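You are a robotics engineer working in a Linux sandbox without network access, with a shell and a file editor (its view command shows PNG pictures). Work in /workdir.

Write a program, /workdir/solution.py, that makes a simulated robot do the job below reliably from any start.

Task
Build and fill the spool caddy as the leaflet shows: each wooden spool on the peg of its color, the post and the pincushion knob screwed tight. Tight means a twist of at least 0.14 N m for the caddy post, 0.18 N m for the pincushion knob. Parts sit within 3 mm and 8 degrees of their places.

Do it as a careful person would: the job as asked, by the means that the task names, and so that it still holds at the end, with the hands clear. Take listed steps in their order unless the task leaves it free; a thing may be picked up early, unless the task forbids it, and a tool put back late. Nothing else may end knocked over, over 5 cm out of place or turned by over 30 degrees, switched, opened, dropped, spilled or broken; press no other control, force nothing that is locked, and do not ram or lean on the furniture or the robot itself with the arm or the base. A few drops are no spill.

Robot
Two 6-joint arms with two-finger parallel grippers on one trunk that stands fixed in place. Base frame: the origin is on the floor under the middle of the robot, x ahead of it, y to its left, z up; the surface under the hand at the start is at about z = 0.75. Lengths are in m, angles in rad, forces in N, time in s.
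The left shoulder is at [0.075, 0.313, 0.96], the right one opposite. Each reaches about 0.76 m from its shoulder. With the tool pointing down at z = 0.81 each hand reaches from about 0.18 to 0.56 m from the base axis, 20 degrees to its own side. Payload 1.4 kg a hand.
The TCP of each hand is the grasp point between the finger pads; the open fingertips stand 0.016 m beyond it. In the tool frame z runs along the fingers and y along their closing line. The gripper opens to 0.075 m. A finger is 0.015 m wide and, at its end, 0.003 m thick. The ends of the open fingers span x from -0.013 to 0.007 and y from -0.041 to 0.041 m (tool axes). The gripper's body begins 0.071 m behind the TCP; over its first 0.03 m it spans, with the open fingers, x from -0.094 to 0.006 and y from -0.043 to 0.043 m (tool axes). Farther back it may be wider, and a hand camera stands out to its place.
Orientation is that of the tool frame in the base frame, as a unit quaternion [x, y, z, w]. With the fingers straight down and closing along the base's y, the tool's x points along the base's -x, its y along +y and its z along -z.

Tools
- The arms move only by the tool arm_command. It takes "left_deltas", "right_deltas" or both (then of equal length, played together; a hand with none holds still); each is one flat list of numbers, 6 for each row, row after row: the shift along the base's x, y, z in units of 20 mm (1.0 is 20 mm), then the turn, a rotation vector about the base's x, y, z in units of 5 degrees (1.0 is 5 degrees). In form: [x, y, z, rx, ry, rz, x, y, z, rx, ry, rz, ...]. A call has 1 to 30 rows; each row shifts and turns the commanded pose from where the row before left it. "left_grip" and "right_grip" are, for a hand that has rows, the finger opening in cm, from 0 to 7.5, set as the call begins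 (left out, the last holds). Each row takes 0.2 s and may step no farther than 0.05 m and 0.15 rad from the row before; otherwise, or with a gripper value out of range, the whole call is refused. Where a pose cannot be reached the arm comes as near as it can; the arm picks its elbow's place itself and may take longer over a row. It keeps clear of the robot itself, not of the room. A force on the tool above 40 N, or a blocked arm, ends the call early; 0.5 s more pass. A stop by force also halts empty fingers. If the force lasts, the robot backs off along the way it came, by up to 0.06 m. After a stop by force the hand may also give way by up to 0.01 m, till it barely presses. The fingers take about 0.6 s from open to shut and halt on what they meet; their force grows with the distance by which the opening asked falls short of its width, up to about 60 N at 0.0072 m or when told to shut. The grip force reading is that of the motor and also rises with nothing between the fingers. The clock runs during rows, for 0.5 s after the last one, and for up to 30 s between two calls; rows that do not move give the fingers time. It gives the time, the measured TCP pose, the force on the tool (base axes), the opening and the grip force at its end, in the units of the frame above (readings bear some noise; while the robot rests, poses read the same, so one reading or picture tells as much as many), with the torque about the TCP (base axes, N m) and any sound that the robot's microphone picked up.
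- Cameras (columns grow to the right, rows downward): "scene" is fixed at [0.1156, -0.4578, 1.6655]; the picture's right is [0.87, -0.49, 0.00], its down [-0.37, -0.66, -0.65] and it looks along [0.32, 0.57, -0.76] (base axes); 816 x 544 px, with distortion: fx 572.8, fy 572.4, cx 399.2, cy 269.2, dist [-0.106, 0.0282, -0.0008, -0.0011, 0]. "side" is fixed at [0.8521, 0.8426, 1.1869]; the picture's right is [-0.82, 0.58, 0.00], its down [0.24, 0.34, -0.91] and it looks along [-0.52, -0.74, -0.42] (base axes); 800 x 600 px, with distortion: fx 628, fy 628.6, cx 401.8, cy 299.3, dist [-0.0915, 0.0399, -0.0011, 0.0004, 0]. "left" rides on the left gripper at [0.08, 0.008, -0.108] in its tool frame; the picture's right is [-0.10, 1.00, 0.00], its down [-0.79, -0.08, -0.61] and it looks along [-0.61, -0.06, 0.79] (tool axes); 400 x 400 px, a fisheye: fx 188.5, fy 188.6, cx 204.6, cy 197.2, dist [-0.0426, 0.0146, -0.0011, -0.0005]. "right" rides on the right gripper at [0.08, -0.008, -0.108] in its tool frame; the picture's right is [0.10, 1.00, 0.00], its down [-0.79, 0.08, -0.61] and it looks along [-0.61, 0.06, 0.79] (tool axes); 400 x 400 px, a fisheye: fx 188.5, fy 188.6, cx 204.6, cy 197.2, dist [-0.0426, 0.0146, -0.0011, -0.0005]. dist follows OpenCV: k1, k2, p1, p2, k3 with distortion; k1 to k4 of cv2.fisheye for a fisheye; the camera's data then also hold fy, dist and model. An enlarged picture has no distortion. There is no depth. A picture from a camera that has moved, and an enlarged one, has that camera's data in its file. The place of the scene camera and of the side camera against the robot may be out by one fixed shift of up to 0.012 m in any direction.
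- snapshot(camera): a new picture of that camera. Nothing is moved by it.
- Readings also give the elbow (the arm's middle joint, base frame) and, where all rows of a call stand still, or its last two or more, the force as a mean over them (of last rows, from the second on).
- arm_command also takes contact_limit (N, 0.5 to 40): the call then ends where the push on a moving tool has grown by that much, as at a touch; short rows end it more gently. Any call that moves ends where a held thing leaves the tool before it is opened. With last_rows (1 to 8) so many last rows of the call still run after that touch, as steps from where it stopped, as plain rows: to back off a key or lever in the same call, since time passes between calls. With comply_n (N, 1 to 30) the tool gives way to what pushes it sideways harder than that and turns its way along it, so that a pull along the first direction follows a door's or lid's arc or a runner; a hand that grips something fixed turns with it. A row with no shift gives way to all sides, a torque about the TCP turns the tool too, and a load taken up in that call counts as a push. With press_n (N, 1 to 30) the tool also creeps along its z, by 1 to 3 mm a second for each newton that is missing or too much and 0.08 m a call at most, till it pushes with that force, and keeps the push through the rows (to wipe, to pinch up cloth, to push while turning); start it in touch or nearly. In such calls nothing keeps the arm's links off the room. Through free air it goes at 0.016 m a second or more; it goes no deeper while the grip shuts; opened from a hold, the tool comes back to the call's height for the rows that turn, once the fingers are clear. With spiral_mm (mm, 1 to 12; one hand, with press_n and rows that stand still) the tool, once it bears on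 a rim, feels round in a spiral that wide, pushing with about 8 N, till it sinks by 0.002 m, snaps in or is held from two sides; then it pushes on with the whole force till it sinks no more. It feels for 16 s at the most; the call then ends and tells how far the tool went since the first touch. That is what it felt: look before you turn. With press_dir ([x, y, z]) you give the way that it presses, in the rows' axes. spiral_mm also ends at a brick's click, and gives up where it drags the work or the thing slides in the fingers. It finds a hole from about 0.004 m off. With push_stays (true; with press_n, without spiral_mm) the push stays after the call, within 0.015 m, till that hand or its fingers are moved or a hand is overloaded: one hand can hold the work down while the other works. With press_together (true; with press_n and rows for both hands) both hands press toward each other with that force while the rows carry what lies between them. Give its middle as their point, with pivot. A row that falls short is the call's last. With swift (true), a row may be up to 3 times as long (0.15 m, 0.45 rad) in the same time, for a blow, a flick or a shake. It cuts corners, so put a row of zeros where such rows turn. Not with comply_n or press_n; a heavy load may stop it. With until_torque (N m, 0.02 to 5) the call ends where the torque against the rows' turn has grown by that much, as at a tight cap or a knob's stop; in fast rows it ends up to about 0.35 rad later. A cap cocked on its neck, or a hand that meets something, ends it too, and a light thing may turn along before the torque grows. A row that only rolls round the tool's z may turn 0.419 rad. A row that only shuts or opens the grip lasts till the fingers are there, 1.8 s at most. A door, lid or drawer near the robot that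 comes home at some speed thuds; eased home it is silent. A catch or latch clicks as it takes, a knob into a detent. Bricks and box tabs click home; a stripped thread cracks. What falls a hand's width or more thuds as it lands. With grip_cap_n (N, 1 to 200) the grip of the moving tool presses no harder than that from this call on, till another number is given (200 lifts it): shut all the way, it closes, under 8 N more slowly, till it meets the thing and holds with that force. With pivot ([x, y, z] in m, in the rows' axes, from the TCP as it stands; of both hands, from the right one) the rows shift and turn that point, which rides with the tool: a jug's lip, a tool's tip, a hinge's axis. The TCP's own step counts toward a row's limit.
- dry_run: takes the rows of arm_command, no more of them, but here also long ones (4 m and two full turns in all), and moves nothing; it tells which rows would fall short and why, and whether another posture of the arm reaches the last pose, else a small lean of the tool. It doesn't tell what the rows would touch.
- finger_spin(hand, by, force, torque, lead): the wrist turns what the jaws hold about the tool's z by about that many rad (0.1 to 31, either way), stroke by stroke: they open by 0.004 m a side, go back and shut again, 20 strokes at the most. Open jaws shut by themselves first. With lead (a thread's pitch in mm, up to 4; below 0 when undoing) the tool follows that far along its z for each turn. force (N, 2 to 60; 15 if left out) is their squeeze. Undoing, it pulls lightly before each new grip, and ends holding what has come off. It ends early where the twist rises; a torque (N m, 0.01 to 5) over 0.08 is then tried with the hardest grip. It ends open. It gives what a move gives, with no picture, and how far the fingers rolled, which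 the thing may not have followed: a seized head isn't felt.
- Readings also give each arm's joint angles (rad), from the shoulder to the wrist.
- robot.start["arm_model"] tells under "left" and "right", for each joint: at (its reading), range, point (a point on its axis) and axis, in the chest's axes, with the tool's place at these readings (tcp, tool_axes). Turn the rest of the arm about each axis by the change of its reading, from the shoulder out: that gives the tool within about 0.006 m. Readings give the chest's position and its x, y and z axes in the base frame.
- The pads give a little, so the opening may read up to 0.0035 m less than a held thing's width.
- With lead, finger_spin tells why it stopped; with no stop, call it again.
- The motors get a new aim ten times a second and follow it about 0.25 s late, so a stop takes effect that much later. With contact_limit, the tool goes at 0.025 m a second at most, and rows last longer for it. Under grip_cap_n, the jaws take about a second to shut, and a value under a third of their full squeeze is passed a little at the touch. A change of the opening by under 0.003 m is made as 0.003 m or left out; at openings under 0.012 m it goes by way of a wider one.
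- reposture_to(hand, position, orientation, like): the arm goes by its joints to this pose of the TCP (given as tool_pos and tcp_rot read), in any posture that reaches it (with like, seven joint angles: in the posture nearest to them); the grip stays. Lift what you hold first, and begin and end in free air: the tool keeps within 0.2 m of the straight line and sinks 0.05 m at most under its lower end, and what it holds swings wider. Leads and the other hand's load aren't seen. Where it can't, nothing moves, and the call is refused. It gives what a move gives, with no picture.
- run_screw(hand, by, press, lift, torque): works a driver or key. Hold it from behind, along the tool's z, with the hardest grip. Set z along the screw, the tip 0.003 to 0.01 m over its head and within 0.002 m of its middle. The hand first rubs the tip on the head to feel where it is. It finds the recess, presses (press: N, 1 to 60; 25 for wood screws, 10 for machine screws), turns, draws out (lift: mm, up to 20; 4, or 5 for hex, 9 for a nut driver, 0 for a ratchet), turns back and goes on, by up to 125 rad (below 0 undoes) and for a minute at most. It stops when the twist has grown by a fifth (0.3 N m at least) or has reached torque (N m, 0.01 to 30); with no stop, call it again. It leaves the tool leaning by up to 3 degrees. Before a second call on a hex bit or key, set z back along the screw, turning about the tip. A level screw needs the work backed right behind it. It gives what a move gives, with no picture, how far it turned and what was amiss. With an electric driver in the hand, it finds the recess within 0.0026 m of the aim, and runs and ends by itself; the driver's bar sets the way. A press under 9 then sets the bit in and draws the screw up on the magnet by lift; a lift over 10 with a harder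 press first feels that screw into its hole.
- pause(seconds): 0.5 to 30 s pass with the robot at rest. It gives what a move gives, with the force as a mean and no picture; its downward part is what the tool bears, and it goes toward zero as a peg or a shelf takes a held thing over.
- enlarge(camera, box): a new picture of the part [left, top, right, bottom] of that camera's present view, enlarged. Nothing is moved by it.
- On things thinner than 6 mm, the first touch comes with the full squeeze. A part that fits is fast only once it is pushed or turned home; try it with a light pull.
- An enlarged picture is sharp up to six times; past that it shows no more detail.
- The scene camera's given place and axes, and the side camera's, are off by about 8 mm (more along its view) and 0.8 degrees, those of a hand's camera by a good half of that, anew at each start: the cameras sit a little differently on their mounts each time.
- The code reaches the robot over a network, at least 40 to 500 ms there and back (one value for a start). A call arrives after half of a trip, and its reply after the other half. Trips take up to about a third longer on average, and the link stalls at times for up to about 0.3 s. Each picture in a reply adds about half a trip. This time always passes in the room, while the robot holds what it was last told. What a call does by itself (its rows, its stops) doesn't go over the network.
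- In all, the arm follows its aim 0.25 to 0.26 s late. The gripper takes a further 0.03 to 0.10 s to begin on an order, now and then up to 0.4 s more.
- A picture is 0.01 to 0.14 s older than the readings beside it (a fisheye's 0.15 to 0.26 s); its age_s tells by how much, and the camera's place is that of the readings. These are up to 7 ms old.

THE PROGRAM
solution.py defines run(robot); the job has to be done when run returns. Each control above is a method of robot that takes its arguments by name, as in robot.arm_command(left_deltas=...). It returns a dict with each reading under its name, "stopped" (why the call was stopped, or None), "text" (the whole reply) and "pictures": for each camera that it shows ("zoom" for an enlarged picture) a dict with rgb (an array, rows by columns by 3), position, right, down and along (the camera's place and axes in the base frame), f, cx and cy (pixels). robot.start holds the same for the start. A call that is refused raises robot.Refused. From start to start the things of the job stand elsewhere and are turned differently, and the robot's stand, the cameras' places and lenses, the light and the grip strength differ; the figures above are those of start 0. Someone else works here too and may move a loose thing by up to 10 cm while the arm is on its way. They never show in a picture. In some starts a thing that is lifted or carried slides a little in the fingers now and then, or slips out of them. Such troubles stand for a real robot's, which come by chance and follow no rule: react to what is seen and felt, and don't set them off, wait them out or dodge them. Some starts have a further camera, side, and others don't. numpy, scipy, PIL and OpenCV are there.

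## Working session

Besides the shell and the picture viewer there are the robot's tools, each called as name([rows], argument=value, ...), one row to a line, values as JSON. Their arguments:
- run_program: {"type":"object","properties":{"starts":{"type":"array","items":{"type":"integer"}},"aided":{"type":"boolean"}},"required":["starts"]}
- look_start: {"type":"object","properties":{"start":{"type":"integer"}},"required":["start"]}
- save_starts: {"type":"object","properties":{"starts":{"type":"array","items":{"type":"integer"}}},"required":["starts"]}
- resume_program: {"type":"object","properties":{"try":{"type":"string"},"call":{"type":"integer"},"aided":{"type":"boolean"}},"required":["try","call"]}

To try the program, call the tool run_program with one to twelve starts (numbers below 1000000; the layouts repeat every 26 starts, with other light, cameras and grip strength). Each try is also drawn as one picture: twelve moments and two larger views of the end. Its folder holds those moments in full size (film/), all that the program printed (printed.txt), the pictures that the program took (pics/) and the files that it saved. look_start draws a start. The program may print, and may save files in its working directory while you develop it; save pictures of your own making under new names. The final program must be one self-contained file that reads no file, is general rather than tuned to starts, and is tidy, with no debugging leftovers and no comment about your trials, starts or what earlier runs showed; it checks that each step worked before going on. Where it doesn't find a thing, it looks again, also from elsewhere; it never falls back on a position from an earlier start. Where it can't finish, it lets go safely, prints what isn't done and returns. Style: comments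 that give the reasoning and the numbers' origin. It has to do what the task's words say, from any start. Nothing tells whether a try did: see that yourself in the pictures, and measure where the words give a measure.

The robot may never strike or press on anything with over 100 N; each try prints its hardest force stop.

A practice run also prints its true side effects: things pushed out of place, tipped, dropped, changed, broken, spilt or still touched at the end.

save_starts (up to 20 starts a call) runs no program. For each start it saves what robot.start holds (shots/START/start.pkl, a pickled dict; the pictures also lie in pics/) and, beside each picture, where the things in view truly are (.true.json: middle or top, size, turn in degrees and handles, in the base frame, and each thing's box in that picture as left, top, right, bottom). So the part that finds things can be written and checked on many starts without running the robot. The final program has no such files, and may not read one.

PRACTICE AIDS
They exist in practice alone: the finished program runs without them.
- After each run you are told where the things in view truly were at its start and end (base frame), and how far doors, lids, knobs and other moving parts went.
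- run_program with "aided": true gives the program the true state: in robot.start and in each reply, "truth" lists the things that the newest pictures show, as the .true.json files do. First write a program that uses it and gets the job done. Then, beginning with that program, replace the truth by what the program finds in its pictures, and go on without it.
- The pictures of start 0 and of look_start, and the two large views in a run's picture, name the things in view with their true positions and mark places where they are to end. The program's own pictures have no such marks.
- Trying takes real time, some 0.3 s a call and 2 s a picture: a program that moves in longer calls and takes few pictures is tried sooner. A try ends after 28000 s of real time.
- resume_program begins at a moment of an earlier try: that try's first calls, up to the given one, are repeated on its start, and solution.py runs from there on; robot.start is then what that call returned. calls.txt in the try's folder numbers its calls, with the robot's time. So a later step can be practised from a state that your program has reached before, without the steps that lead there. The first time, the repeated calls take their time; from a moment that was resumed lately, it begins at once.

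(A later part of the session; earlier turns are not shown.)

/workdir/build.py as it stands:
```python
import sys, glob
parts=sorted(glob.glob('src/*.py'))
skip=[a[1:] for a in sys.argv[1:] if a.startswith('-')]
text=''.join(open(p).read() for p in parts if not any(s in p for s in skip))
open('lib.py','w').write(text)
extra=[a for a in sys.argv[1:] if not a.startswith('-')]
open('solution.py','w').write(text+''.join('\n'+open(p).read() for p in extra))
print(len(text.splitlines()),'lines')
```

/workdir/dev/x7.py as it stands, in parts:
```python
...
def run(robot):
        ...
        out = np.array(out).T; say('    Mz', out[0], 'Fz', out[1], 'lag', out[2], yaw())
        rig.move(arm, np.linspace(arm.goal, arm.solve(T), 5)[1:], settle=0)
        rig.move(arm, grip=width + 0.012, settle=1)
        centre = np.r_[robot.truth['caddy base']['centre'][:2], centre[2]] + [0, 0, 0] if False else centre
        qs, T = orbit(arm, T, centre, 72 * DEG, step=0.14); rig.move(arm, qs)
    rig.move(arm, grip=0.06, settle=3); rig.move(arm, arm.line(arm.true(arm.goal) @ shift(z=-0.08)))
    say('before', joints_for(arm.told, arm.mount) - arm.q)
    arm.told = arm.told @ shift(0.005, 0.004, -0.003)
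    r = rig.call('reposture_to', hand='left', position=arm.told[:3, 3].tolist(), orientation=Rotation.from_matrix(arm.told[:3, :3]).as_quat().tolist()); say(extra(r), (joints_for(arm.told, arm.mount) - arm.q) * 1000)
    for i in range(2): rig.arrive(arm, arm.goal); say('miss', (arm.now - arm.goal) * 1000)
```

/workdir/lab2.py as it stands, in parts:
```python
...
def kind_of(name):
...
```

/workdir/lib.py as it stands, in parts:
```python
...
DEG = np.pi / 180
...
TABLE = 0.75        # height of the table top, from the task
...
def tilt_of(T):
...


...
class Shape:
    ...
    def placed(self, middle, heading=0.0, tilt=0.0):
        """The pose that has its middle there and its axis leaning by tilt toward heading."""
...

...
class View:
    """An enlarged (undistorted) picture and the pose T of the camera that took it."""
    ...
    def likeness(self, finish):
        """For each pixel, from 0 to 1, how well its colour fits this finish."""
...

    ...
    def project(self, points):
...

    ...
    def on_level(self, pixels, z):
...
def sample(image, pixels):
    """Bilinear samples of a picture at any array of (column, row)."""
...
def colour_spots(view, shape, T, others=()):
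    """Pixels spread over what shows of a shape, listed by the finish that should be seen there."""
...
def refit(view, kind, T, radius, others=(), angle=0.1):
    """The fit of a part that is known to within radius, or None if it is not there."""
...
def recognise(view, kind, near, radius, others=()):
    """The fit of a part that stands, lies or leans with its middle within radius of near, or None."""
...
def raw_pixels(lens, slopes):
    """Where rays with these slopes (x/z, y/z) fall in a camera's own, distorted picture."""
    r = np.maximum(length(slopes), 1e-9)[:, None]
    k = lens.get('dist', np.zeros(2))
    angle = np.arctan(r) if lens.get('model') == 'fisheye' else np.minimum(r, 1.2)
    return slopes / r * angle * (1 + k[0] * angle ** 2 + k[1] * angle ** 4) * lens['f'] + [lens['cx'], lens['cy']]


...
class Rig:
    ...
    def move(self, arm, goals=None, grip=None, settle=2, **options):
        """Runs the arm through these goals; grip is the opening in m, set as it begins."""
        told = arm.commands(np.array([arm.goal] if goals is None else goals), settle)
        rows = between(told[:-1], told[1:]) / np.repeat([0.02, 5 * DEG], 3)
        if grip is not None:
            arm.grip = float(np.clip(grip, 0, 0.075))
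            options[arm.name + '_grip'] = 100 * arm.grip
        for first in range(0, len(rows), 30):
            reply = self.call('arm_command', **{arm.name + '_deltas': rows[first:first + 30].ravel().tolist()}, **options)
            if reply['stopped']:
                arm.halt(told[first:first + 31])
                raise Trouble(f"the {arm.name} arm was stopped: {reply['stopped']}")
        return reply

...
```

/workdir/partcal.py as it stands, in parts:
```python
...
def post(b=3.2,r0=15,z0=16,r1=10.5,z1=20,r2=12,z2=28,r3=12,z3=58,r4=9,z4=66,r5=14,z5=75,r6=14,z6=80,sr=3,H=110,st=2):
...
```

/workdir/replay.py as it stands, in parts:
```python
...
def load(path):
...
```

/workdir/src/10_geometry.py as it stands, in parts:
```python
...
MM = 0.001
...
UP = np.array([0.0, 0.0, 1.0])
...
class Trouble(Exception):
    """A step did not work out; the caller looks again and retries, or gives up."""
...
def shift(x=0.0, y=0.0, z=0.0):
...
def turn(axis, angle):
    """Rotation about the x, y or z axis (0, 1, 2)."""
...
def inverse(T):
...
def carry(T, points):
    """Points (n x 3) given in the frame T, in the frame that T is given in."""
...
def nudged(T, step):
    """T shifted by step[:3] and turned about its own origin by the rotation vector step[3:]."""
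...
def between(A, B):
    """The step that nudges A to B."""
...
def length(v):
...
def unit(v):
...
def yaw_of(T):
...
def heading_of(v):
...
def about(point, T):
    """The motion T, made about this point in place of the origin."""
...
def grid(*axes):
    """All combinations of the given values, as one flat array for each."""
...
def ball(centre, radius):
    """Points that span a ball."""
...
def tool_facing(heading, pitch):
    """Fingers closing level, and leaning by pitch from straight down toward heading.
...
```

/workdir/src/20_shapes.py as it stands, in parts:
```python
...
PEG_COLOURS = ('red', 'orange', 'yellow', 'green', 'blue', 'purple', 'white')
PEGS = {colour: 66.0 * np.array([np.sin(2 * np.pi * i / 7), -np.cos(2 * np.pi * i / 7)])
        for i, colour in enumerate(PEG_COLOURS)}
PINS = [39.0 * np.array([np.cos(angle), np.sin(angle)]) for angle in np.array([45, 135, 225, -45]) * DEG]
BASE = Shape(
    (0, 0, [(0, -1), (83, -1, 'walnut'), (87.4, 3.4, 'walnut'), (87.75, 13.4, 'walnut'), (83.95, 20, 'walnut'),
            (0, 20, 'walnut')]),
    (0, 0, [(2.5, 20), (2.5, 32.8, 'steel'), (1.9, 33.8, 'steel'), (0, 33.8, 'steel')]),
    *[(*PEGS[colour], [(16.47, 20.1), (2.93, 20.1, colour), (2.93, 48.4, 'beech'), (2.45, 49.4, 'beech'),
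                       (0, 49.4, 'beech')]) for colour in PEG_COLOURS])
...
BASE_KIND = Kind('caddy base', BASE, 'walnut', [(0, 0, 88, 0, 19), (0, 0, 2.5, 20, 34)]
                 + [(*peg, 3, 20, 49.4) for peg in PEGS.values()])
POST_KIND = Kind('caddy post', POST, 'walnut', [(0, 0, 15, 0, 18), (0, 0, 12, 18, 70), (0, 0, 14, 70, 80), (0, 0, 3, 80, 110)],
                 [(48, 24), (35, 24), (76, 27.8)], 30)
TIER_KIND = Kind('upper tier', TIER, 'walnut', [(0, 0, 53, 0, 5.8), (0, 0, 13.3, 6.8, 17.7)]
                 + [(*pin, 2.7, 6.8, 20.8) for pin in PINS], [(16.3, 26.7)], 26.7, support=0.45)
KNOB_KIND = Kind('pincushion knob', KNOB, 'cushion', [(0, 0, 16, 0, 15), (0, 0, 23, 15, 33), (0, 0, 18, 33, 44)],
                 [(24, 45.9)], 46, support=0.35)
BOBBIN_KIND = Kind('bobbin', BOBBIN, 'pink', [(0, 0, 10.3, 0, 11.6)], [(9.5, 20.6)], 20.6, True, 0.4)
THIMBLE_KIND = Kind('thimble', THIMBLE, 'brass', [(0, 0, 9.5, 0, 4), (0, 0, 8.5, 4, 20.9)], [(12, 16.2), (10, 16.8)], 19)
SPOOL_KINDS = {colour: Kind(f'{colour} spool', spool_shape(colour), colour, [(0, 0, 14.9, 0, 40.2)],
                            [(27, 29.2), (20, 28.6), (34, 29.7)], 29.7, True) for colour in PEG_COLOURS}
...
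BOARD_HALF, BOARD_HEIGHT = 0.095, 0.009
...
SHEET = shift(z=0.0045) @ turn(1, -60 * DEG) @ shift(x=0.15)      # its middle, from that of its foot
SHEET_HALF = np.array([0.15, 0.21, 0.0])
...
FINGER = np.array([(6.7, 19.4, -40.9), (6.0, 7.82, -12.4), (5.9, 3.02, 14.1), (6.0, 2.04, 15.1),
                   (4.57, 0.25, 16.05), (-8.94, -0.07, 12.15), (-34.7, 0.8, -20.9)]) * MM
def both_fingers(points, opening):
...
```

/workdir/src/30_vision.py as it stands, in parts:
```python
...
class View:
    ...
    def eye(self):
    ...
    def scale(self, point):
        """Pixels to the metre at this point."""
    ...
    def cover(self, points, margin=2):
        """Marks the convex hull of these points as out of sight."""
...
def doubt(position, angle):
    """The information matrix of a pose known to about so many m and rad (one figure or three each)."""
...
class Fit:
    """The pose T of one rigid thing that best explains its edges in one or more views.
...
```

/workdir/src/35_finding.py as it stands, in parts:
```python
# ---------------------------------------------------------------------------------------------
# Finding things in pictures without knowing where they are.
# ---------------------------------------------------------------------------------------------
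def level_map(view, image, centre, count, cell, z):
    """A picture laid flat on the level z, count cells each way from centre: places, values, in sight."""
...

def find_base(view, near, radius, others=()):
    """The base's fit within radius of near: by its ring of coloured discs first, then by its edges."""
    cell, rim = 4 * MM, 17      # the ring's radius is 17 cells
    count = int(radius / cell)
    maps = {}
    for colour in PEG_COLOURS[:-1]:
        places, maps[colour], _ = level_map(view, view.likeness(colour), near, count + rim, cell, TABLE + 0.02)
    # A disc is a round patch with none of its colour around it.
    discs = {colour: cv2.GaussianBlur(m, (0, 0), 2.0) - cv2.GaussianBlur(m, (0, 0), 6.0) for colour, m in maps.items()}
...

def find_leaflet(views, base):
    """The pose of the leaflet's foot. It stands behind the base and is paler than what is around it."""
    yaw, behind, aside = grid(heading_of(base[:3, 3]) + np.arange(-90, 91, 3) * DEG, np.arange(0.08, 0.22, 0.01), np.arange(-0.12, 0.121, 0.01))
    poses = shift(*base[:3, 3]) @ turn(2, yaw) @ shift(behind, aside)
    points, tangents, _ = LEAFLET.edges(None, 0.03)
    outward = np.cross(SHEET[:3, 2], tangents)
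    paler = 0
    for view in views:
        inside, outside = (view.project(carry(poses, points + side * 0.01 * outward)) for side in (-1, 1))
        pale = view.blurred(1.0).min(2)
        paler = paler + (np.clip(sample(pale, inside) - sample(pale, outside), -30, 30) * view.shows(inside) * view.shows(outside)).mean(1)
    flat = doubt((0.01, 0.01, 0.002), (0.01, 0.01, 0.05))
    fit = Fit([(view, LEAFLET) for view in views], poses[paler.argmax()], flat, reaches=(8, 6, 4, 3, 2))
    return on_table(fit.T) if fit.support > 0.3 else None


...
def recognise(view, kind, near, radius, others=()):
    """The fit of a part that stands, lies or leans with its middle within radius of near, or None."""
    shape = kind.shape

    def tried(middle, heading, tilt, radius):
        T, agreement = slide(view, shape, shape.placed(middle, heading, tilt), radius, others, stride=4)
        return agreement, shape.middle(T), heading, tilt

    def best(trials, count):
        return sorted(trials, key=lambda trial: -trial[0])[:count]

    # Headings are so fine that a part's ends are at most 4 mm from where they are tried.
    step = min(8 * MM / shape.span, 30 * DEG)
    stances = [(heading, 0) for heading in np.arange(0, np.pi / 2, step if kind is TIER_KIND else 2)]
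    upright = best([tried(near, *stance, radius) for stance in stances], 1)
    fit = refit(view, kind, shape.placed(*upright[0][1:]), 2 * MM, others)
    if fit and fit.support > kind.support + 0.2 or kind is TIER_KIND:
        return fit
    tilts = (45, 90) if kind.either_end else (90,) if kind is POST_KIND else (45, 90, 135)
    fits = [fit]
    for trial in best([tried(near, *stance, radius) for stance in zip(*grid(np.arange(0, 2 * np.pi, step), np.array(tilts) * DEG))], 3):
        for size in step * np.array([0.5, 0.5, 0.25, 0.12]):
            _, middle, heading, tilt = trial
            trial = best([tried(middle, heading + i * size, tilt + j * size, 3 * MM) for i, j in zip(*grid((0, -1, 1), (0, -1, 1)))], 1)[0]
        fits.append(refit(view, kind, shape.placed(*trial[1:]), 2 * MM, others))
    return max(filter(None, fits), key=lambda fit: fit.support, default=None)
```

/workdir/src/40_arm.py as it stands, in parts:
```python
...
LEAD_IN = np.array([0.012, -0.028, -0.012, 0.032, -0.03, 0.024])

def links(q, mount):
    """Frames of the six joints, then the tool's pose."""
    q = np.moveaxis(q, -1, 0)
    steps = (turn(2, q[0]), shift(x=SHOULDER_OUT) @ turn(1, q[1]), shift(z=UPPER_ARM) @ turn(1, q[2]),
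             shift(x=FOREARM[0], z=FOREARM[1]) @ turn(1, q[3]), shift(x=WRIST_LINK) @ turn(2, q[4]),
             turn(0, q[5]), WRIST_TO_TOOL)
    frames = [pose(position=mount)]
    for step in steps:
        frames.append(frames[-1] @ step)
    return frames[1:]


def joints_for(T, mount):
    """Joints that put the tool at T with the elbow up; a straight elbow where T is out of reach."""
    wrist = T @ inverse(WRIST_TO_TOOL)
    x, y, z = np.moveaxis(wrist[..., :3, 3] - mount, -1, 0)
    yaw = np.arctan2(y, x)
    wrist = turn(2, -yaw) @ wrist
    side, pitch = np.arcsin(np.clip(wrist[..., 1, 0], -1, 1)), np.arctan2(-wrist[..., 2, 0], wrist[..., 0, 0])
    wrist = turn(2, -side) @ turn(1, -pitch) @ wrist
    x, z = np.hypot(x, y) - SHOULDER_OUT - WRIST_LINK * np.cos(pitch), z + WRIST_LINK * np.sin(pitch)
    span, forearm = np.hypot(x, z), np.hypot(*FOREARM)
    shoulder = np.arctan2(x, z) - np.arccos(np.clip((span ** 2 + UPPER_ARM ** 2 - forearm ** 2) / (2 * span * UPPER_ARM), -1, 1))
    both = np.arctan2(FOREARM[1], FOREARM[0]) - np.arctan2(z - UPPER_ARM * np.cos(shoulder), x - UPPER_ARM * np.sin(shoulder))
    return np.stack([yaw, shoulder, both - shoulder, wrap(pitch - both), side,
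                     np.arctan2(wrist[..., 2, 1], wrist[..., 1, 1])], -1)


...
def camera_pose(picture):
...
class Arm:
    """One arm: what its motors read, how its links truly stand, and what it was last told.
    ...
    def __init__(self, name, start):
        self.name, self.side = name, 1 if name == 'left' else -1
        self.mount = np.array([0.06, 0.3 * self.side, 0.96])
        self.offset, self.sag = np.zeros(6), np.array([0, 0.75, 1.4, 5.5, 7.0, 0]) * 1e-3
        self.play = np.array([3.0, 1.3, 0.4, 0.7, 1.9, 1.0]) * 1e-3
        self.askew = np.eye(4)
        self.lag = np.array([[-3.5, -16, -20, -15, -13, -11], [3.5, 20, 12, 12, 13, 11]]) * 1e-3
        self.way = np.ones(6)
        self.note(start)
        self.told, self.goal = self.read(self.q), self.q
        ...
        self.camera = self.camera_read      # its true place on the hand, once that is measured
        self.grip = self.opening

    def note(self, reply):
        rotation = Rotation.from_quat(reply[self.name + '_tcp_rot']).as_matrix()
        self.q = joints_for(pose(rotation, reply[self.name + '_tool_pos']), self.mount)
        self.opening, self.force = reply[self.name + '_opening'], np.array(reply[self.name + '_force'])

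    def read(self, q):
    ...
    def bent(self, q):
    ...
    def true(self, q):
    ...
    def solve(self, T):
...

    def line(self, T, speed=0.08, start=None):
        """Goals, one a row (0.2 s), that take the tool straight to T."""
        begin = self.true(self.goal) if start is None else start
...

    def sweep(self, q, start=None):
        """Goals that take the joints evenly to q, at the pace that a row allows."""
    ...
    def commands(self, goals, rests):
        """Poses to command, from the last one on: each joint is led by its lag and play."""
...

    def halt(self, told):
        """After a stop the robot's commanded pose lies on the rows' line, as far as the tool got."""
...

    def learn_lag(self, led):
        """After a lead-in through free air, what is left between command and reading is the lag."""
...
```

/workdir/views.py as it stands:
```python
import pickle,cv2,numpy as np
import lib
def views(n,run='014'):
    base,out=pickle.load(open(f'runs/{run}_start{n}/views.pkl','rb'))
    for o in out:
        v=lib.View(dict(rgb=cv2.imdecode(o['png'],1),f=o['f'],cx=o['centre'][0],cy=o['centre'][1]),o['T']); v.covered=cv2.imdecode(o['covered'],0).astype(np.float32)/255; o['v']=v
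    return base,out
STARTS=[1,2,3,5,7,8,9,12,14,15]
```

View /workdir/v/a.png

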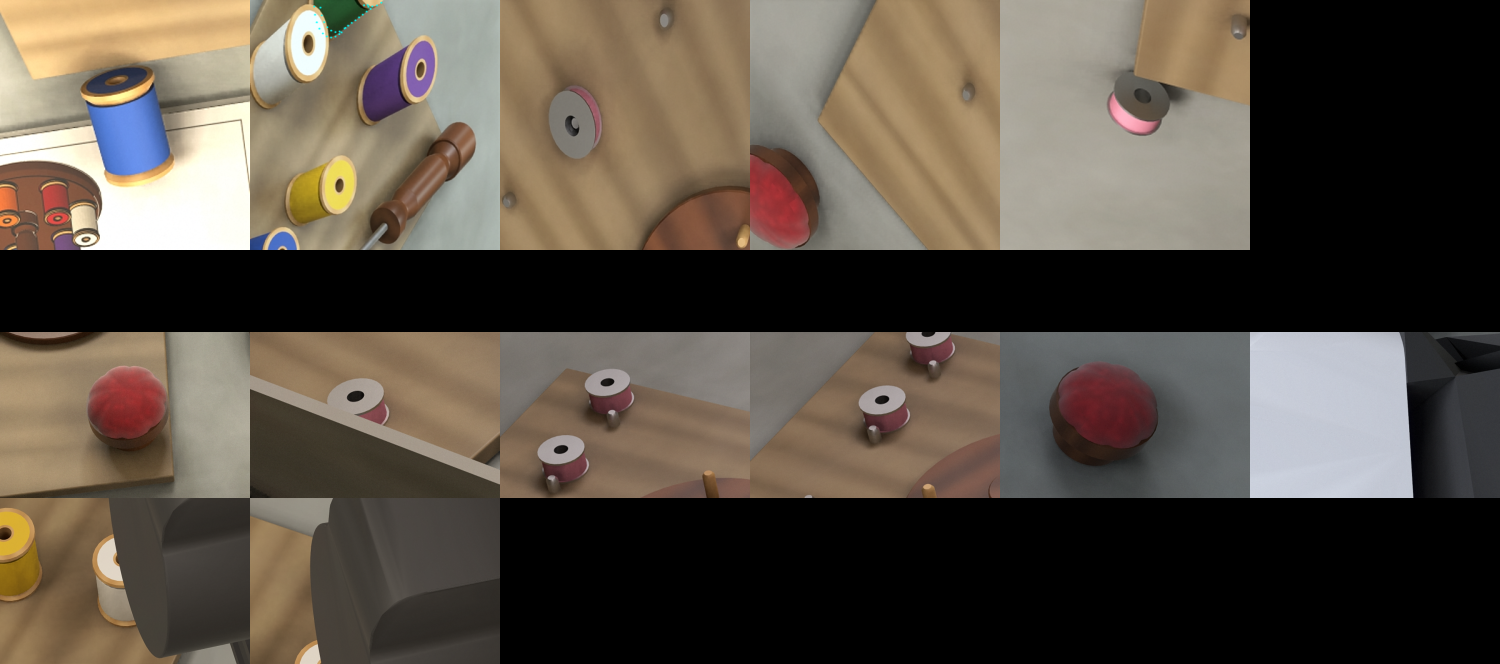

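```bash
cd /workdir && cat > t12.py <<'E'
from lab2 import *
import lib
orig=lib.convincing
rec=[]
def conv(view,kind,fit,others=()):
    spots=colour_spots(view,kind.shape,fit.T,others).get(kind.colour,())
    if len(spots): rec.append((fit.support,sample(view.likeness(kind.colour),spots).mean(),len(spots),np.median(sample(view.tint,spots),0),tilt_of(fit.T)/DEG))
    return orig(view,kind,fit,others)
lib.convincing=conv
stat={}
for n in STARTS:
    base,out=views(n); tb=[t for o in out for t in o.get('truth',[]) if t['name']=='caddy base'][0]; off=np.r_[base[:2,3]-tb['centre'][:2],0]
    for o in out:
        if o['kind']!='close': continue
        t=o['thing']; k=kind_of(t['name'])
        if not k: continue
        if o['cam']=='scene' and t['tilt']>5: continue
        v=o['v']; c=np.array(t['centre'])+off; near=v.on_level(v.project(c),TABLE+0.018)
        if o['cam']=='scene':
            z=573*5.5/v.f
            if z<1: v=View(dict(rgb=cv2.resize(v.rgb,None,fx=z,fy=z,interpolation=cv2.INTER_AREA),f=v.f*z,cx=(v.centre[0]+.5)*z-.5,cy=(v.centre[1]+.5)*z-.5),v.T)
        rec.clear()
        if t['tilt']<5: f=refit(v,k,k.shape.placed(c,np.radians(t['yaw'])),0.012)
        else: f=recognise(v,k,near,0.012+0.4*k.shape.span)
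        if not rec: continue
        b=max(rec,key=lambda r:r[0])
        if not f: print(n,k.name,t['tilt'],o['cam'],np.round(b[:3],2),b[3],round(b[4]))
        if b[0]>0.35: stat.setdefault(k.colour,[]).append((b[0],b[1],*b[3]))
for k,s in stat.items(): s=np.array(s); print(k,'sup',np.percentile(s[:,0],[0,10,50]),'like',np.percentile(s[:,1],[0,10,50]),'tint',s[:,2:].min(0),s[:,2:].max(0))
E
OMP_NUM_THREADS=1 python3 t12.py
```

```text
2 blue spool 62 left [  0.36   0.86 138.  ] [-0.3  -0.46] 40
8 bobbin 0 scene [ 0.47  0.25 76.  ] [0.08 0.09] 3
14 bobbin 0 scene [ 0.05  0.   29.  ] [-0.02 -0.05] 2
15 white spool 0 scene [  0.41   0.88 156.  ] [0.08 0.11] 1
15 blue spool 0 scene [  0.01   0.   168.  ] [0.06 0.09] 1
green sup [0.57 0.82 0.9 ] like [0.7  0.75 0.81] tint [-0.65  0.41] [-0.47  0.57]
white sup [0.41 0.72 0.82] like [0.39 0.43 0.88] tint [-0.01  0.01] [0.14 0.18]
purple sup [0.78 0.83 0.9 ] like [0.77 0.82 0.86] tint [ 0.3  -0.61] [ 0.41 -0.43]
yellow sup [0.7  0.82 0.87] like [0.66 0.83 0.92] tint [0.17 1.04] [0.31 1.27]
orange sup [0.78 0.81 0.91] like [0.75 0.82 0.93] tint [0.53 0.55] [0.67 0.82]
blue sup [0.36 0.88 0.94] like [0.83 0.88 0.91] tint [-0.4  -0.58] [-0.23 -0.45]
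walnut sup [0.51 0.64 0.75] like [0.61 0.68 0.81] tint [0.17 0.07] [0.45 0.38]
pink sup [0.47 0.56 0.64] like [0.25 0.6  0.77] tint [ 0.08 -0.16] [0.52 0.09]
brass sup [0.6  0.73 0.83] like [0.5  0.8  0.86] tint [0.15 0.63] [0.33 0.86]
cushion sup [0.36 0.51 0.58] like [0.5  0.68 0.8 ] tint [ 0.74 -0.09] [0.87 0.05]
red sup [0.86 0.88 0.93] like [0.75 0.81 0.88] tint [ 0.91 -0.05] [1.11 0.09]
```

```bash
cd /workdir && python3 - <<'E'
p='src/35_finding.py'; s=open(p).read()
i=s.index('def find_base('); j=s.index('def find_leaflet(')
s=s[:i]+'''def ring_of_colours(view, near, radius, z):
    """The base's rough pose within radius of near, by the ring of colours on the level z, or None."""
    cell, rim = 4 * MM, 17      # the ring's radius is 17 cells
    count, discs = int(radius / cell), {}
    for colour in PEG_COLOURS[:-1]:
        places, patch, _ = level_map(view, view.likeness(colour), near, count + rim, cell, z)
        # A disc is a round patch with none of its colour around it.
        discs[colour] = cv2.GaussianBlur(patch, (0, 0), 2.0) - cv2.GaussianBlur(patch, (0, 0), 6.0)
    most, T = 0.5, None
    for yaw in np.arange(0, 360, 6) * DEG:
        votes = 0
        for colour, disc in discs.items():
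            i, j = rim + np.round(turn(2, yaw)[:2, :2] @ PEGS[colour] * MM / cell).astype(int)
            votes = votes + np.minimum(disc[i:i + 2 * count + 1, j:j + 2 * count + 1], 0.3)
        i, j = np.unravel_index(votes.argmax(), votes.shape)
        if votes[i, j] > most:
            most, T = votes[i, j], shift(*places[i + rim, j + rim, :2], TABLE) @ turn(2, yaw)
    return T


def find_base(view, near, radius):
    """The fit of the empty base within radius of near, or None. The camera's pose may be degrees off."""
    T = ring_of_colours(view, near, radius, TABLE + 0.02)
    if T is None:
        return None
    # The middles of the discs bring the tilt near enough for the edges to take over.
    seen = []
    for colour in PEG_COLOURS[:-1]:
        peg = np.r_[PEGS[colour] * MM, 0.02]
        places, patch, _ = level_map(view, view.likeness(colour), carry(T, peg[None])[0], 12, 2 * MM, TABLE + 0.02)
        if (patch > 0.2).sum() > 100:       # half a disc
            seen.append((peg, view.project(places[patch > 0.2].mean(0))))
    if len(seen) >= 3:
        pegs, middles = map(np.array, zip(*seen))
        scatter = 1.5 * MM * view.scale(T[:3, 3])

        def misfit(step):
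            return np.r_[(view.project(carry(nudged(T, step), pegs)) - middles).ravel() / scatter, step / np.repeat([0.02, 0.07], 3)]
        T = nudged(T, least_squares(misfit, np.zeros(6), loss='soft_l1', x_scale=0.01).x)
    fit = Fit([(view, BASE)], T, doubt(0.02, 0.1), reaches=(10, 8, 6, 4, 3, 2, 2))
    return fit if fit.support > 0.4 else None


'''+s[j:]
i=s.index('    # Headings are so fine')
s=s[:i]+'''    # Headings are so fine that a part's ends are at most 4 mm from where they are tried.
    step = min(8 * MM / shape.span, 30 * DEG)
    headings = np.arange(0, np.pi / 2, step) if kind is TIER_KIND else [0.0]
    fit = refit(view, kind, shape.placed(*best(tried(near, heading, 0, radius) for heading in headings)[1:]), 2 * MM, others)
    if fit and fit.support > kind.support + 0.2 or kind is TIER_KIND:
        return fit
    fits = [fit]
    for tilt in (30, 60, 90) if kind.either_end else (90,) if kind is POST_KIND else (45, 85, 125):
        # Opposite leanings look much alike, so both halves of the compass are followed up.
        for half in (0, np.pi):
            trial = best(tried(near, half + heading, tilt * DEG, radius) for heading in np.arange(0, np.pi, step))
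            for size in step * np.array([0.5, 0.4, 0.2]):
                trial = best(tried(trial[1], trial[2] + i * size, trial[3] + j * size, 3 * MM) for i, j in zip(*grid((0, -1, 1), (0, -1, 1))))
            fits.append(refit(view, kind, shape.placed(*trial[1:]), 2 * MM, others))
    return max(filter(None, fits), key=lambda fit: fit.support, default=None)
'''
s=s.replace('''    def best(trials, count):
        return sorted(trials, key=lambda trial: -trial[0])[:count]
''','''    def best(trials):
        return max(trials, key=lambda trial: trial[0])
''')
s=s.replace('''    """The fit of a part that stands, lies or leans with its middle within radius of near, or None."""
    shape = kind.shape
''','''    """The fit of a part that stands, lies or leans with its middle within radius of near, or None."""
    shape = kind.shape
''')
open(p,'w').write(s)

p='src/40_arm.py'; s=open(p).read()
s=s.replace('''

def links(q, mount):''','''
# The motors act as springs (N m/rad); with these figures the force read is the force asked, to 2 N.
STIFFNESS = np.array([80.0, 80.0, 80.0, 10.0, 10.0, 10.0])
PAD = shift(z=0.010)        # the middle of what the pads bear on, in the tool frame
WIDEST = 0.075


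def hand_balls(opening):
    """The hand as balls (x, y, z, radius) in the tool frame, in clusters of eight.

    Fingers follow their outline; body and camera are as the task gives them.
    """
    z, across, outer = grid([16, 12, 7, 2, -4, -12, -21, -31, -42, -55, -69], np.linspace(0, 1, 4), [0, 1])
    flare = np.interp(z, [-71, -20.9, 12.15, 16], [-85, -34.7, -8.9, 3])
    thickness = np.interp(z, [-71, -40.9, -12.4, 14.1, 16], [24, 19.4, 7.8, 3, 2])
    fingers = both_fingers(np.c_[6 + across * (flare - 6), outer * thickness, z] * MM, opening)
    fingers = np.c_[np.vstack(fingers), np.tile(np.clip(0.06 * (2 - z), 0, 4), 2) * MM]
    z, around = grid([-95, -135], np.arange(8) * np.pi / 4)
    body = np.c_[-44 + 28 * np.cos(around), 28 * np.sin(around), z, 24 + 0 * z]
    camera_and_wrist = [(82, 0, -110, 22), (60, 0, -112, 12), (42, 0, -112, 12), (24, 0, -112, 12),
                        (-44, 0, -166, 45), (-44, 0, -190, 45), (-44, 0, -215, 45), (-44, 0, -240, 45)]
    return np.r_[fingers, np.r_[body, camera_and_wrist] * MM]


def links(q, mount):''')
s=s.replace("        self.grip = self.opening\n","""        self.grip = self.opening
        # At home the hand is drawn back and high, out of the other's way, and its camera overlooks the table.
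        home = pose(position=self.mount) @ turn(2, 0.45 * self.side) @ shift(0.24, 0, 0.08)
        self.home = joints_for(home @ tool_facing(-0.9 * self.side, 28 * DEG), self.mount)
""")
s=s.replace("self.opening, self.force = reply[self.name + '_opening'], np.array(reply[self.name + '_force'])",
"self.opening, self.force, self.moment = (np.array(reply[self.name + key]) for key in ('_opening', '_force', '_moment'))")
s=s.replace('''    def line(self, T,''','''    def motion(self, q, point):
        """How a point that rides with the tool shifts and turns for each joint (6 joints x 6)."""
        rider = inverse(self.true(q)) @ pose(position=point)
        return between(self.true(q) @ rider, self.true(q + 1e-4 * np.eye(6)) @ rider) / 1e-4

    def pressing(self, goals, point, force):
        """These goals, overdrawn so that the springs press straight down at point with this force."""
        return np.array([q - force * self.motion(q, point)[:, 2] / STIFFNESS for q in goals])

    def hulls(self):
        """Convex pieces that hold the arm as it stands, fingers first."""
        frames = self.askew @ np.array(links(self.bent(self.now), self.mount))
        root = np.array([(7, 20, -71), (7, 0, -71), (-85, 0, -71)]) * MM
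        pieces = [carry(frames[6], finger) for finger in both_fingers(np.r_[FINGER, root], self.opening)]
        around = np.arange(16) * np.pi / 4
        body = np.c_[-0.044 + 0.052 * np.cos(around), 0.052 * np.sin(around), np.repeat([-0.071, -0.19], 8)]
        camera = np.r_[ball(self.camera[:3, 3], 0.025), ball(-0.11 * UP, 0.015)]
        joints = [ball(frame[:3, 3], 0.065) for frame in frames[[0, 2, 3, 4]]]
        return pieces + [np.r_[a, b] for a, b in zip(joints, joints[1:])] + [carry(frames[6], body), carry(frames[6], camera)]

    def line(self, T,''')
i=s.index('    def halt(self'); j=s.index('    def learn_lag')
s=s[:i]+s[j:]
open(p,'w').write(s)
E
cat > src/50_rig.py <<'E'


# ---------------------------------------------------------------------------------------------
# The robot as a whole: moving and taking pictures.
# ---------------------------------------------------------------------------------------------

def raw_pixels(lens, slopes):
    """Where rays with these slopes (x/z, y/z) fall in a camera's own, distorted picture."""
    r = np.maximum(length(slopes), 1e-9)[:, None]
    k = lens.get('dist', np.zeros(2))
    angle = np.arctan(r) if lens.get('model') == 'fisheye' else np.minimum(r, 1.2)
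    return slopes / r * angle * (1 + k[0] * angle ** 2 + k[1] * angle ** 4) * lens['f'] + [lens['cx'], lens['cy']]


class Rig:
    def __init__(self, robot):
        self.robot = robot
        self.arms = [Arm(name, robot.start) for name in ('left', 'right')]
        self.lenses = robot.start['pictures']
        self.fixed = {name: camera_pose(lens) for name, lens in self.lenses.items() if name in ('scene', 'side')}
        self.cameras = [arm.name for arm in self.arms] + list(self.fixed)

    def call(self, tool, **arguments):
        try:
            reply = getattr(self.robot, tool)(**arguments)
        except self.robot.Refused as refusal:
            raise Trouble(f'{tool} was refused: {refusal}') from refusal
        for arm in self.arms:
            arm.note(reply)
        return reply

    def move(self, arm, goals=None, grip=None, settle=2):
        """Runs the arm through these goals and rests for settle rows; grip is the opening (m) from the start on."""
        told = arm.commands(np.array([arm.goal] if goals is None else goals), settle)
        rows = between(told[:-1], told[1:]) / np.repeat([0.02, 5 * DEG], 3)
        if grip is not None:
            arm.grip = float(np.clip(grip, 0, WIDEST))
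        for part in np.array_split(rows, (len(rows) + 29) // 30):
            order = {arm.name + '_deltas': part.ravel().tolist()}
            if grip is not None:
                order[arm.name + '_grip'], grip = 100 * arm.grip, None
            reply = self.call('arm_command', **order)
            if reply['stopped'] or 'out of reach' in reply['text']:
                self.regain(arm)
                raise Trouble(f"the {arm.name} arm was stopped: {reply['stopped'] or 'it cannot go on that way'}")

    def regain(self, arm):
        """Rows count from the last command, which is unknown after a stop; so give a known one."""
        arm.goal, arm.told = arm.now, shift(z=0.005) @ arm.read(arm.q)
        self.call('reposture_to', hand=arm.name, position=arm.told[:3, 3].tolist(),
                  orientation=Rotation.from_matrix(arm.told[:3, :3]).as_quat().tolist())

    def arrive(self, arm, q, before=(), led=np.ones(6), grip=None):
        """Goes through the goals in before and comes to rest at q, the joints in led by the lead-in."""
        via = q + led * LEAD_IN
        self.move(arm, [*before, *arm.sweep(via, before[-1] if len(before) else None), via, *np.linspace(via, q, 4)[1:]], grip)
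        arm.learn_lag(led)

    def camera(self, name):
        return self.fixed[name] if name in self.fixed else next(arm.tool @ arm.camera for arm in self.arms if arm.name == name)

    def enlarge(self, name, T, points):
        """An enlarged picture that holds these points, from the camera now at T."""
        local = carry(inverse(T), points)
        slopes = np.clip(local[:, :2] / np.maximum(local[:, 2:], 0.02), -1.3, 1.3)
        (x0, y0), (x1, y1) = slopes.min(0), slopes.max(0)
        corners = raw_pixels(self.lenses[name], np.array([(x0, y0), (x0, y1), (x1, y0), (x1, y1)]))
        size = np.array(self.lenses[name]['rgb'].shape[1::-1])
        low = np.clip([corners[:2, 0].max(), corners[::2, 1].max()], 0, size)
        high = np.clip([corners[2:, 0].min(), corners[1::2, 1].min()], 0, size)
        half = np.maximum(high - low, size / 5.5) / 2       # past six times a picture only gets blurred
        middle = np.clip((low + high) / 2, half, size - half)
        box = [int(round(edge)) for edge in np.r_[middle - half, middle + half]]
        return self.robot.enlarge(camera=name, box=box)['pictures']['zoom']

    def look(self, name, points):
        """A view of these points, with the arms masked where they are in front of them."""
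        picture = self.enlarge(name, self.camera(name), points)
        for arm in self.arms:
            if arm.name == name:
                # The picture's pose is a finer and later reading of the joints than the last reply.
                arm.q = joints_for(camera_pose(picture) @ inverse(arm.camera_read), arm.mount)
        view = View(picture, self.camera(name))
        middle = points.mean(0)
        for arm in self.arms:
            for piece in arm.hulls()[:2] if arm.name == name else arm.hulls():
                depths = (piece - view.eye) @ view.T[:3, 2]
                if arm.name == name:
                    view.cover(piece, 3)
                elif depths.min() > 0.02 and length(piece - view.eye).min() < length(middle - view.eye):
                    view.cover(piece, int(2 * MM * view.scale(middle)) + 1)
        return view
E
cat > src/55_world.py <<'E'


# ---------------------------------------------------------------------------------------------
# What is known about the table and the things on it.
# ---------------------------------------------------------------------------------------------

@dataclass(eq=False)
class Seat:
    """Where a part belongs on its host: the pose there, and how far up the peg reaches from that."""
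    host: 'Thing'
    T: np.ndarray
    peg: float

    @property
    def pose(self):
        return self.host.T @ self.T


@dataclass(eq=False)
class Thing:
    kind: Kind
    seats: list = ()            # the seats that it may take
    T: np.ndarray = None        # None while it is not known where it is
    seat: Seat = None           # the seat that it has taken
    press: float = 0.0          # for a part with a thread: the push (N) under which it is tightened
    tight: bool = False

    @property
    def done(self):
        return self.seat is not None and (self.tight or not self.press)


def distances(points, solid):
    """Signed distances to a cylinder (pose, (radius, half height)) or a box (pose, three half sides)."""
    T, half = solid
    local = np.abs((points - T[:3, 3]) @ T[:3, :3])
    if len(half) == 2:
        local = np.stack([np.hypot(local[..., 0], local[..., 1]), local[..., 2]], -1)
    return length(np.maximum(local - half, 0)) + np.minimum((local - half).max(-1), 0)


def gaps(poses, balls, solids, within):
    """For each pose of a body made of balls, its gap to each solid; within for those that are farther."""
    clusters = balls.reshape(-1, 8, 4)
    middles = clusters[..., :3].mean(1)
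    reach = (length(clusters[..., :3] - middles[:, None]) + clusters[..., 3]).max(1)
    middles = carry(poses, middles)
    found = np.full((len(poses), len(solids)), within)
    for k, solid in enumerate(solids):
        i, j = np.nonzero(distances(middles, solid) - reach < within)
        if len(i):
            np.minimum.at(found[:, k], i, (distances(carry(poses[i], clusters[j, :, :3]), solid) - clusters[j, :, 3]).min(1))
    return found


def solids_of(kind, T):
    return [(T @ shift(x, y, (low + high) / 2), (r, (high - low) / 2)) for x, y, r, low, high in np.array(kind.bulk) * MM]


def balls_of(kind, T):
    """A part as rings of balls, in the frame that T is given in."""
    bulk = np.array(kind.bulk) * MM
    piece, level, around = grid(np.arange(len(bulk)), [0, 0.5, 1], np.arange(8) * np.pi / 4)
    x, y, r, low, high = bulk[piece].T
    return np.c_[carry(T, np.c_[x + 0.9 * r * np.cos(around), y + 0.9 * r * np.sin(around), low + level * (high - low)]), 0.1 * r]


class World:
    def __init__(self):
        self.base = base = Thing(BASE_KIND)
        # The base slips on the table at about 0.2 N m, and 0.055 N m later for each newton on it. Turned
        # until it slips under these pushes, either thread gets about 0.35 N m, twice what is asked.
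        self.post = Thing(POST_KIND, [Seat(base, shift(z=0.02), 0.0138)], press=3.0)
        self.tier = tier = Thing(TIER_KIND, [Seat(base, shift(z=0.0997), 0.0299)])
        self.knob = Thing(KNOB_KIND, [Seat(tier, shift(z=0.0177), 0.0122)], press=2.0)
        spools = [Thing(SPOOL_KINDS[colour], [Seat(base, shift(*PEGS[colour] * MM, 0.0201), 0.0293)])
                  for colour in ('green', 'yellow', 'orange', 'red', 'white', 'purple', 'blue')]
        pins = [Seat(tier, shift(*pin * MM, 0.0068), 0.014) for pin in PINS]
        # In the order of the leaflet's steps.
        self.parts = [self.post, *spools, tier, self.knob, *[Thing(BOBBIN_KIND, pins[:3]) for _ in range(3)], Thing(THIMBLE_KIND, pins[3:])]
        self.boards, self.leaflet = [], None

    def things(self, *without):
        return [thing for thing in (self.base, *self.parts) if thing.T is not None and thing not in without]

    def shapes(self, *without):
        return [(thing.kind.shape, thing.T) for thing in self.things(*without)]

    def free_seats(self, part):
        return [seat for seat in part.seats if not any(other.seat is seat for other in self.parts)]

    def riding(self, host):
        """The host and all that is seated on it."""
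        return [host] + [rider for part in self.parts if part.seat and part.seat.host is host for rider in self.riding(part)]

    def follow(self, host, T):
        """Takes in that the base or the tier is now at T; the tier turns on its own, but shifts with the base."""
        move, spin = pose(position=(T - host.T)[:3, 3] * [1, 1, 0]), about(host.T[:3, 3], turn(2, yaw_of(T) - yaw_of(host.T)))
        for thing in self.riding(self.base):
            thing.T = move @ (spin if thing in self.riding(host) else np.eye(4)) @ thing.T

    def ground(self, points):
        """Height of the table or board under these points."""
        heights = np.full(points.shape[:-1], TABLE)
        for board in self.boards:
            heights[np.abs((points - board[:3, 3]) @ board[:3, :2]).max(-1) < BOARD_HALF] = TABLE + BOARD_HEIGHT
        return heights

    def solids(self, *without):
        """All that a hand has to miss. Tops count 1 mm low, since a fingertip may graze them."""
        solids = [(shift(z=TABLE - 0.501), (2.0, 2.0, 0.5)),
                  (shift(z=TABLE), (0.15, 0.5, 0.24)),      # the beam that the arms stand on
                  (shift(y=1.2), (2.0, 0.5, 2.0)), (shift(y=-1.2), (2.0, 0.5, 2.0))]        # furniture beside the table
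        solids += [(board, (BOARD_HALF, BOARD_HALF, BOARD_HEIGHT - MM)) for board in self.boards]
        if self.leaflet is not None:
            solids.append((self.leaflet @ SHEET @ shift(z=-0.1), SHEET_HALF + [0.002, 0.002, 0.101]))
        return solids + [solid for thing in self.things(*without) for solid in solids_of(thing.kind, thing.T)]

    def settled(self, kind, T, eye):
        """A part's measured pose, put right by what is known: it stands straight and on the ground."""
        shape, axis = kind.shape, T[:3, 2] * (-1 if kind.either_end and T[2, 2] < 0 else 1)
        tilt, middle = np.arccos(np.clip(axis[2], -1, 1)), shape.middle(T)
        T = shape.placed(middle, yaw_of(T)) if tilt < 7 * DEG else shape.placed(middle, heading_of(axis), tilt)
        rims, sight = carry(T, shape.rims), unit(middle - eye)
        above = (rims[:, 2] - self.ground(rims)).min()
        # One picture tells least about the distance, so that is what gives way.
        return pose(position=sight * above / -sight[2]) @ T if abs(above) < 4 * MM and sight[2] < -0.3 else T
E
cat > src/60_planning.py <<'E'


# ---------------------------------------------------------------------------------------------
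# Planning: many hand poses are tried in thought, and the least strained and cramped one is taken.
# Costs are in points: about 1 for a plain move, above 4 for an awkward one, inf for none.
# ---------------------------------------------------------------------------------------------

HOVER = 0.045       # the hand looks from this high above a grasp: the fingertips clear a spool's top
HEADINGS, PITCHES = np.arange(0, 360, 10) * DEG, np.arange(-45, 71, 5) * DEG
LET_GO = 0.009      # how much wider than a part the fingers open to leave it


@dataclass
class Grasp:
    arm: Arm
    tool: np.ndarray
    held: np.ndarray        # the part's pose in the tool frame
    width: float
    opening: float
    cost: float


@dataclass
class Step:
    """Carry a part to goal, which is a seat's pose or a free spot; or first turn the caddy clockwise by spin."""
    grasp: Grasp
    goal: np.ndarray
    cost: float
    seat: Seat = None
    spin: float = 0.0


def ways_to_take(kind, T):
    """Families of grasps with level fingers: (tools, the part's poses once gripped, widths, costs, girth)."""
    shape, middle, tilt, leaning = kind.shape, kind.shape.middle(T), tilt_of(T), heading_of(T[:3, 2])
    heights, widths = np.array(kind.grips).T * MM
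    girth, grips = kind.girth * MM, np.arange(len(heights))
    if tilt < 15 * DEG:
        grip, heading, pitch = grid(grips, HEADINGS, PITCHES)
        turned = shape.placed(middle, heading)
        yield turned @ shift(z=heights[grip]) @ tool_facing(0, pitch) @ inverse(PAD), T if kind is TIER_KIND else turned, widths[grip], 0.15 * grip, girth
        return
    flat = abs(tilt - np.pi / 2) < 12 * DEG
    grip, end, back, pitch = grid(grips, [0, 1][:1 + kind.either_end], [0, np.pi], PITCHES)
    lying = shape.placed(middle, leaning + np.pi * end, np.where(end, np.pi - tilt, tilt))
    points = (lying @ shift(z=heights[grip]))[:, :3, 3]
    # A part that lies flat may be taken askew: it swings into line as the fingers close.
    for skew in np.array([0, -20, 20, -40, 40] if flat else [0]) * DEG:
        tools = pose(position=points) @ tool_facing(leaning + back + skew, pitch) @ inverse(PAD)
        yield tools, about(points, turn(2, skew)) @ lying, widths[grip], 0.15 * grip + 3 * abs(skew), girth / np.cos(skew) + 0.03 * abs(np.tan(skew))
    if flat and kind.either_end:
        side, pitch = grid([-np.pi / 2, np.pi / 2], PITCHES)
        tools = pose(position=middle + 0.002 * UP) @ tool_facing(leaning + side, pitch) @ inverse(PAD)
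        yield tools, T, shape.height + 0 * pitch, 0.5, shape.height


class Planner:
    def __init__(self, world, arms):
        self.world, self.arms = world, arms
        self.dice, self.whim = np.random.default_rng(0), 0.0        # after a failure, whim brings other grasps up

    def solids(self, arm, *without):
        """The world's solids and the other hand, at home; the robot keeps its hands well apart."""
        other = next(other for other in self.arms if other is not arm)
        return self.world.solids(*without) + [(other.true(other.home) @ shift(-0.02, 0, -0.11), (0.13, 0.15))]

    def strain(self, arm, tools):
        """Cost of the postures. Near a joint's end or with a twisted wrist the arm is least exact."""
        costs = np.full(len(tools), np.inf)
        near = np.nonzero(arm.margin(joints_for(tools, arm.mount)) > -0.15)[0]
        q = arm.solve(tools[near])
        margin = np.minimum(arm.margin(q), arm.margin(arm.solve(shift(z=HOVER) @ tools[near])))
        costs[near] = np.where(margin > 0.02, 1.5 * np.clip(1 - margin / 0.25, 0, 1) ** 2 + np.abs(q[:, 4:]) @ [0.4, 0.15], np.inf)
        return costs

    def cramp(self, tools, opening, solids, own=(), rises=(0, 0.012, 0.026, HOVER)):
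        """Cost of coming straight down to these poses: each solid nearer than 9 mm counts; own only bar the way."""
        poses = (shift(z=np.array(rises))[:, None] @ tools).reshape(-1, 4, 4)
        gap = gaps(poses, hand_balls(opening), [*own, *solids], 9 * MM).reshape(len(rises), len(tools), -1).min(0)
        ground = np.array([len(half) == 3 and T[2, 2] > 0.99 for T, half in solids])
        costs = (1 - gap[:, len(own):] / (9 * MM)) ** 2 @ np.where(ground, 0.3, 2.5)
        return np.where(gap.min(1) > 0.5 * MM, costs, np.inf)

    def blindness(self, arm, tools, points, solids):
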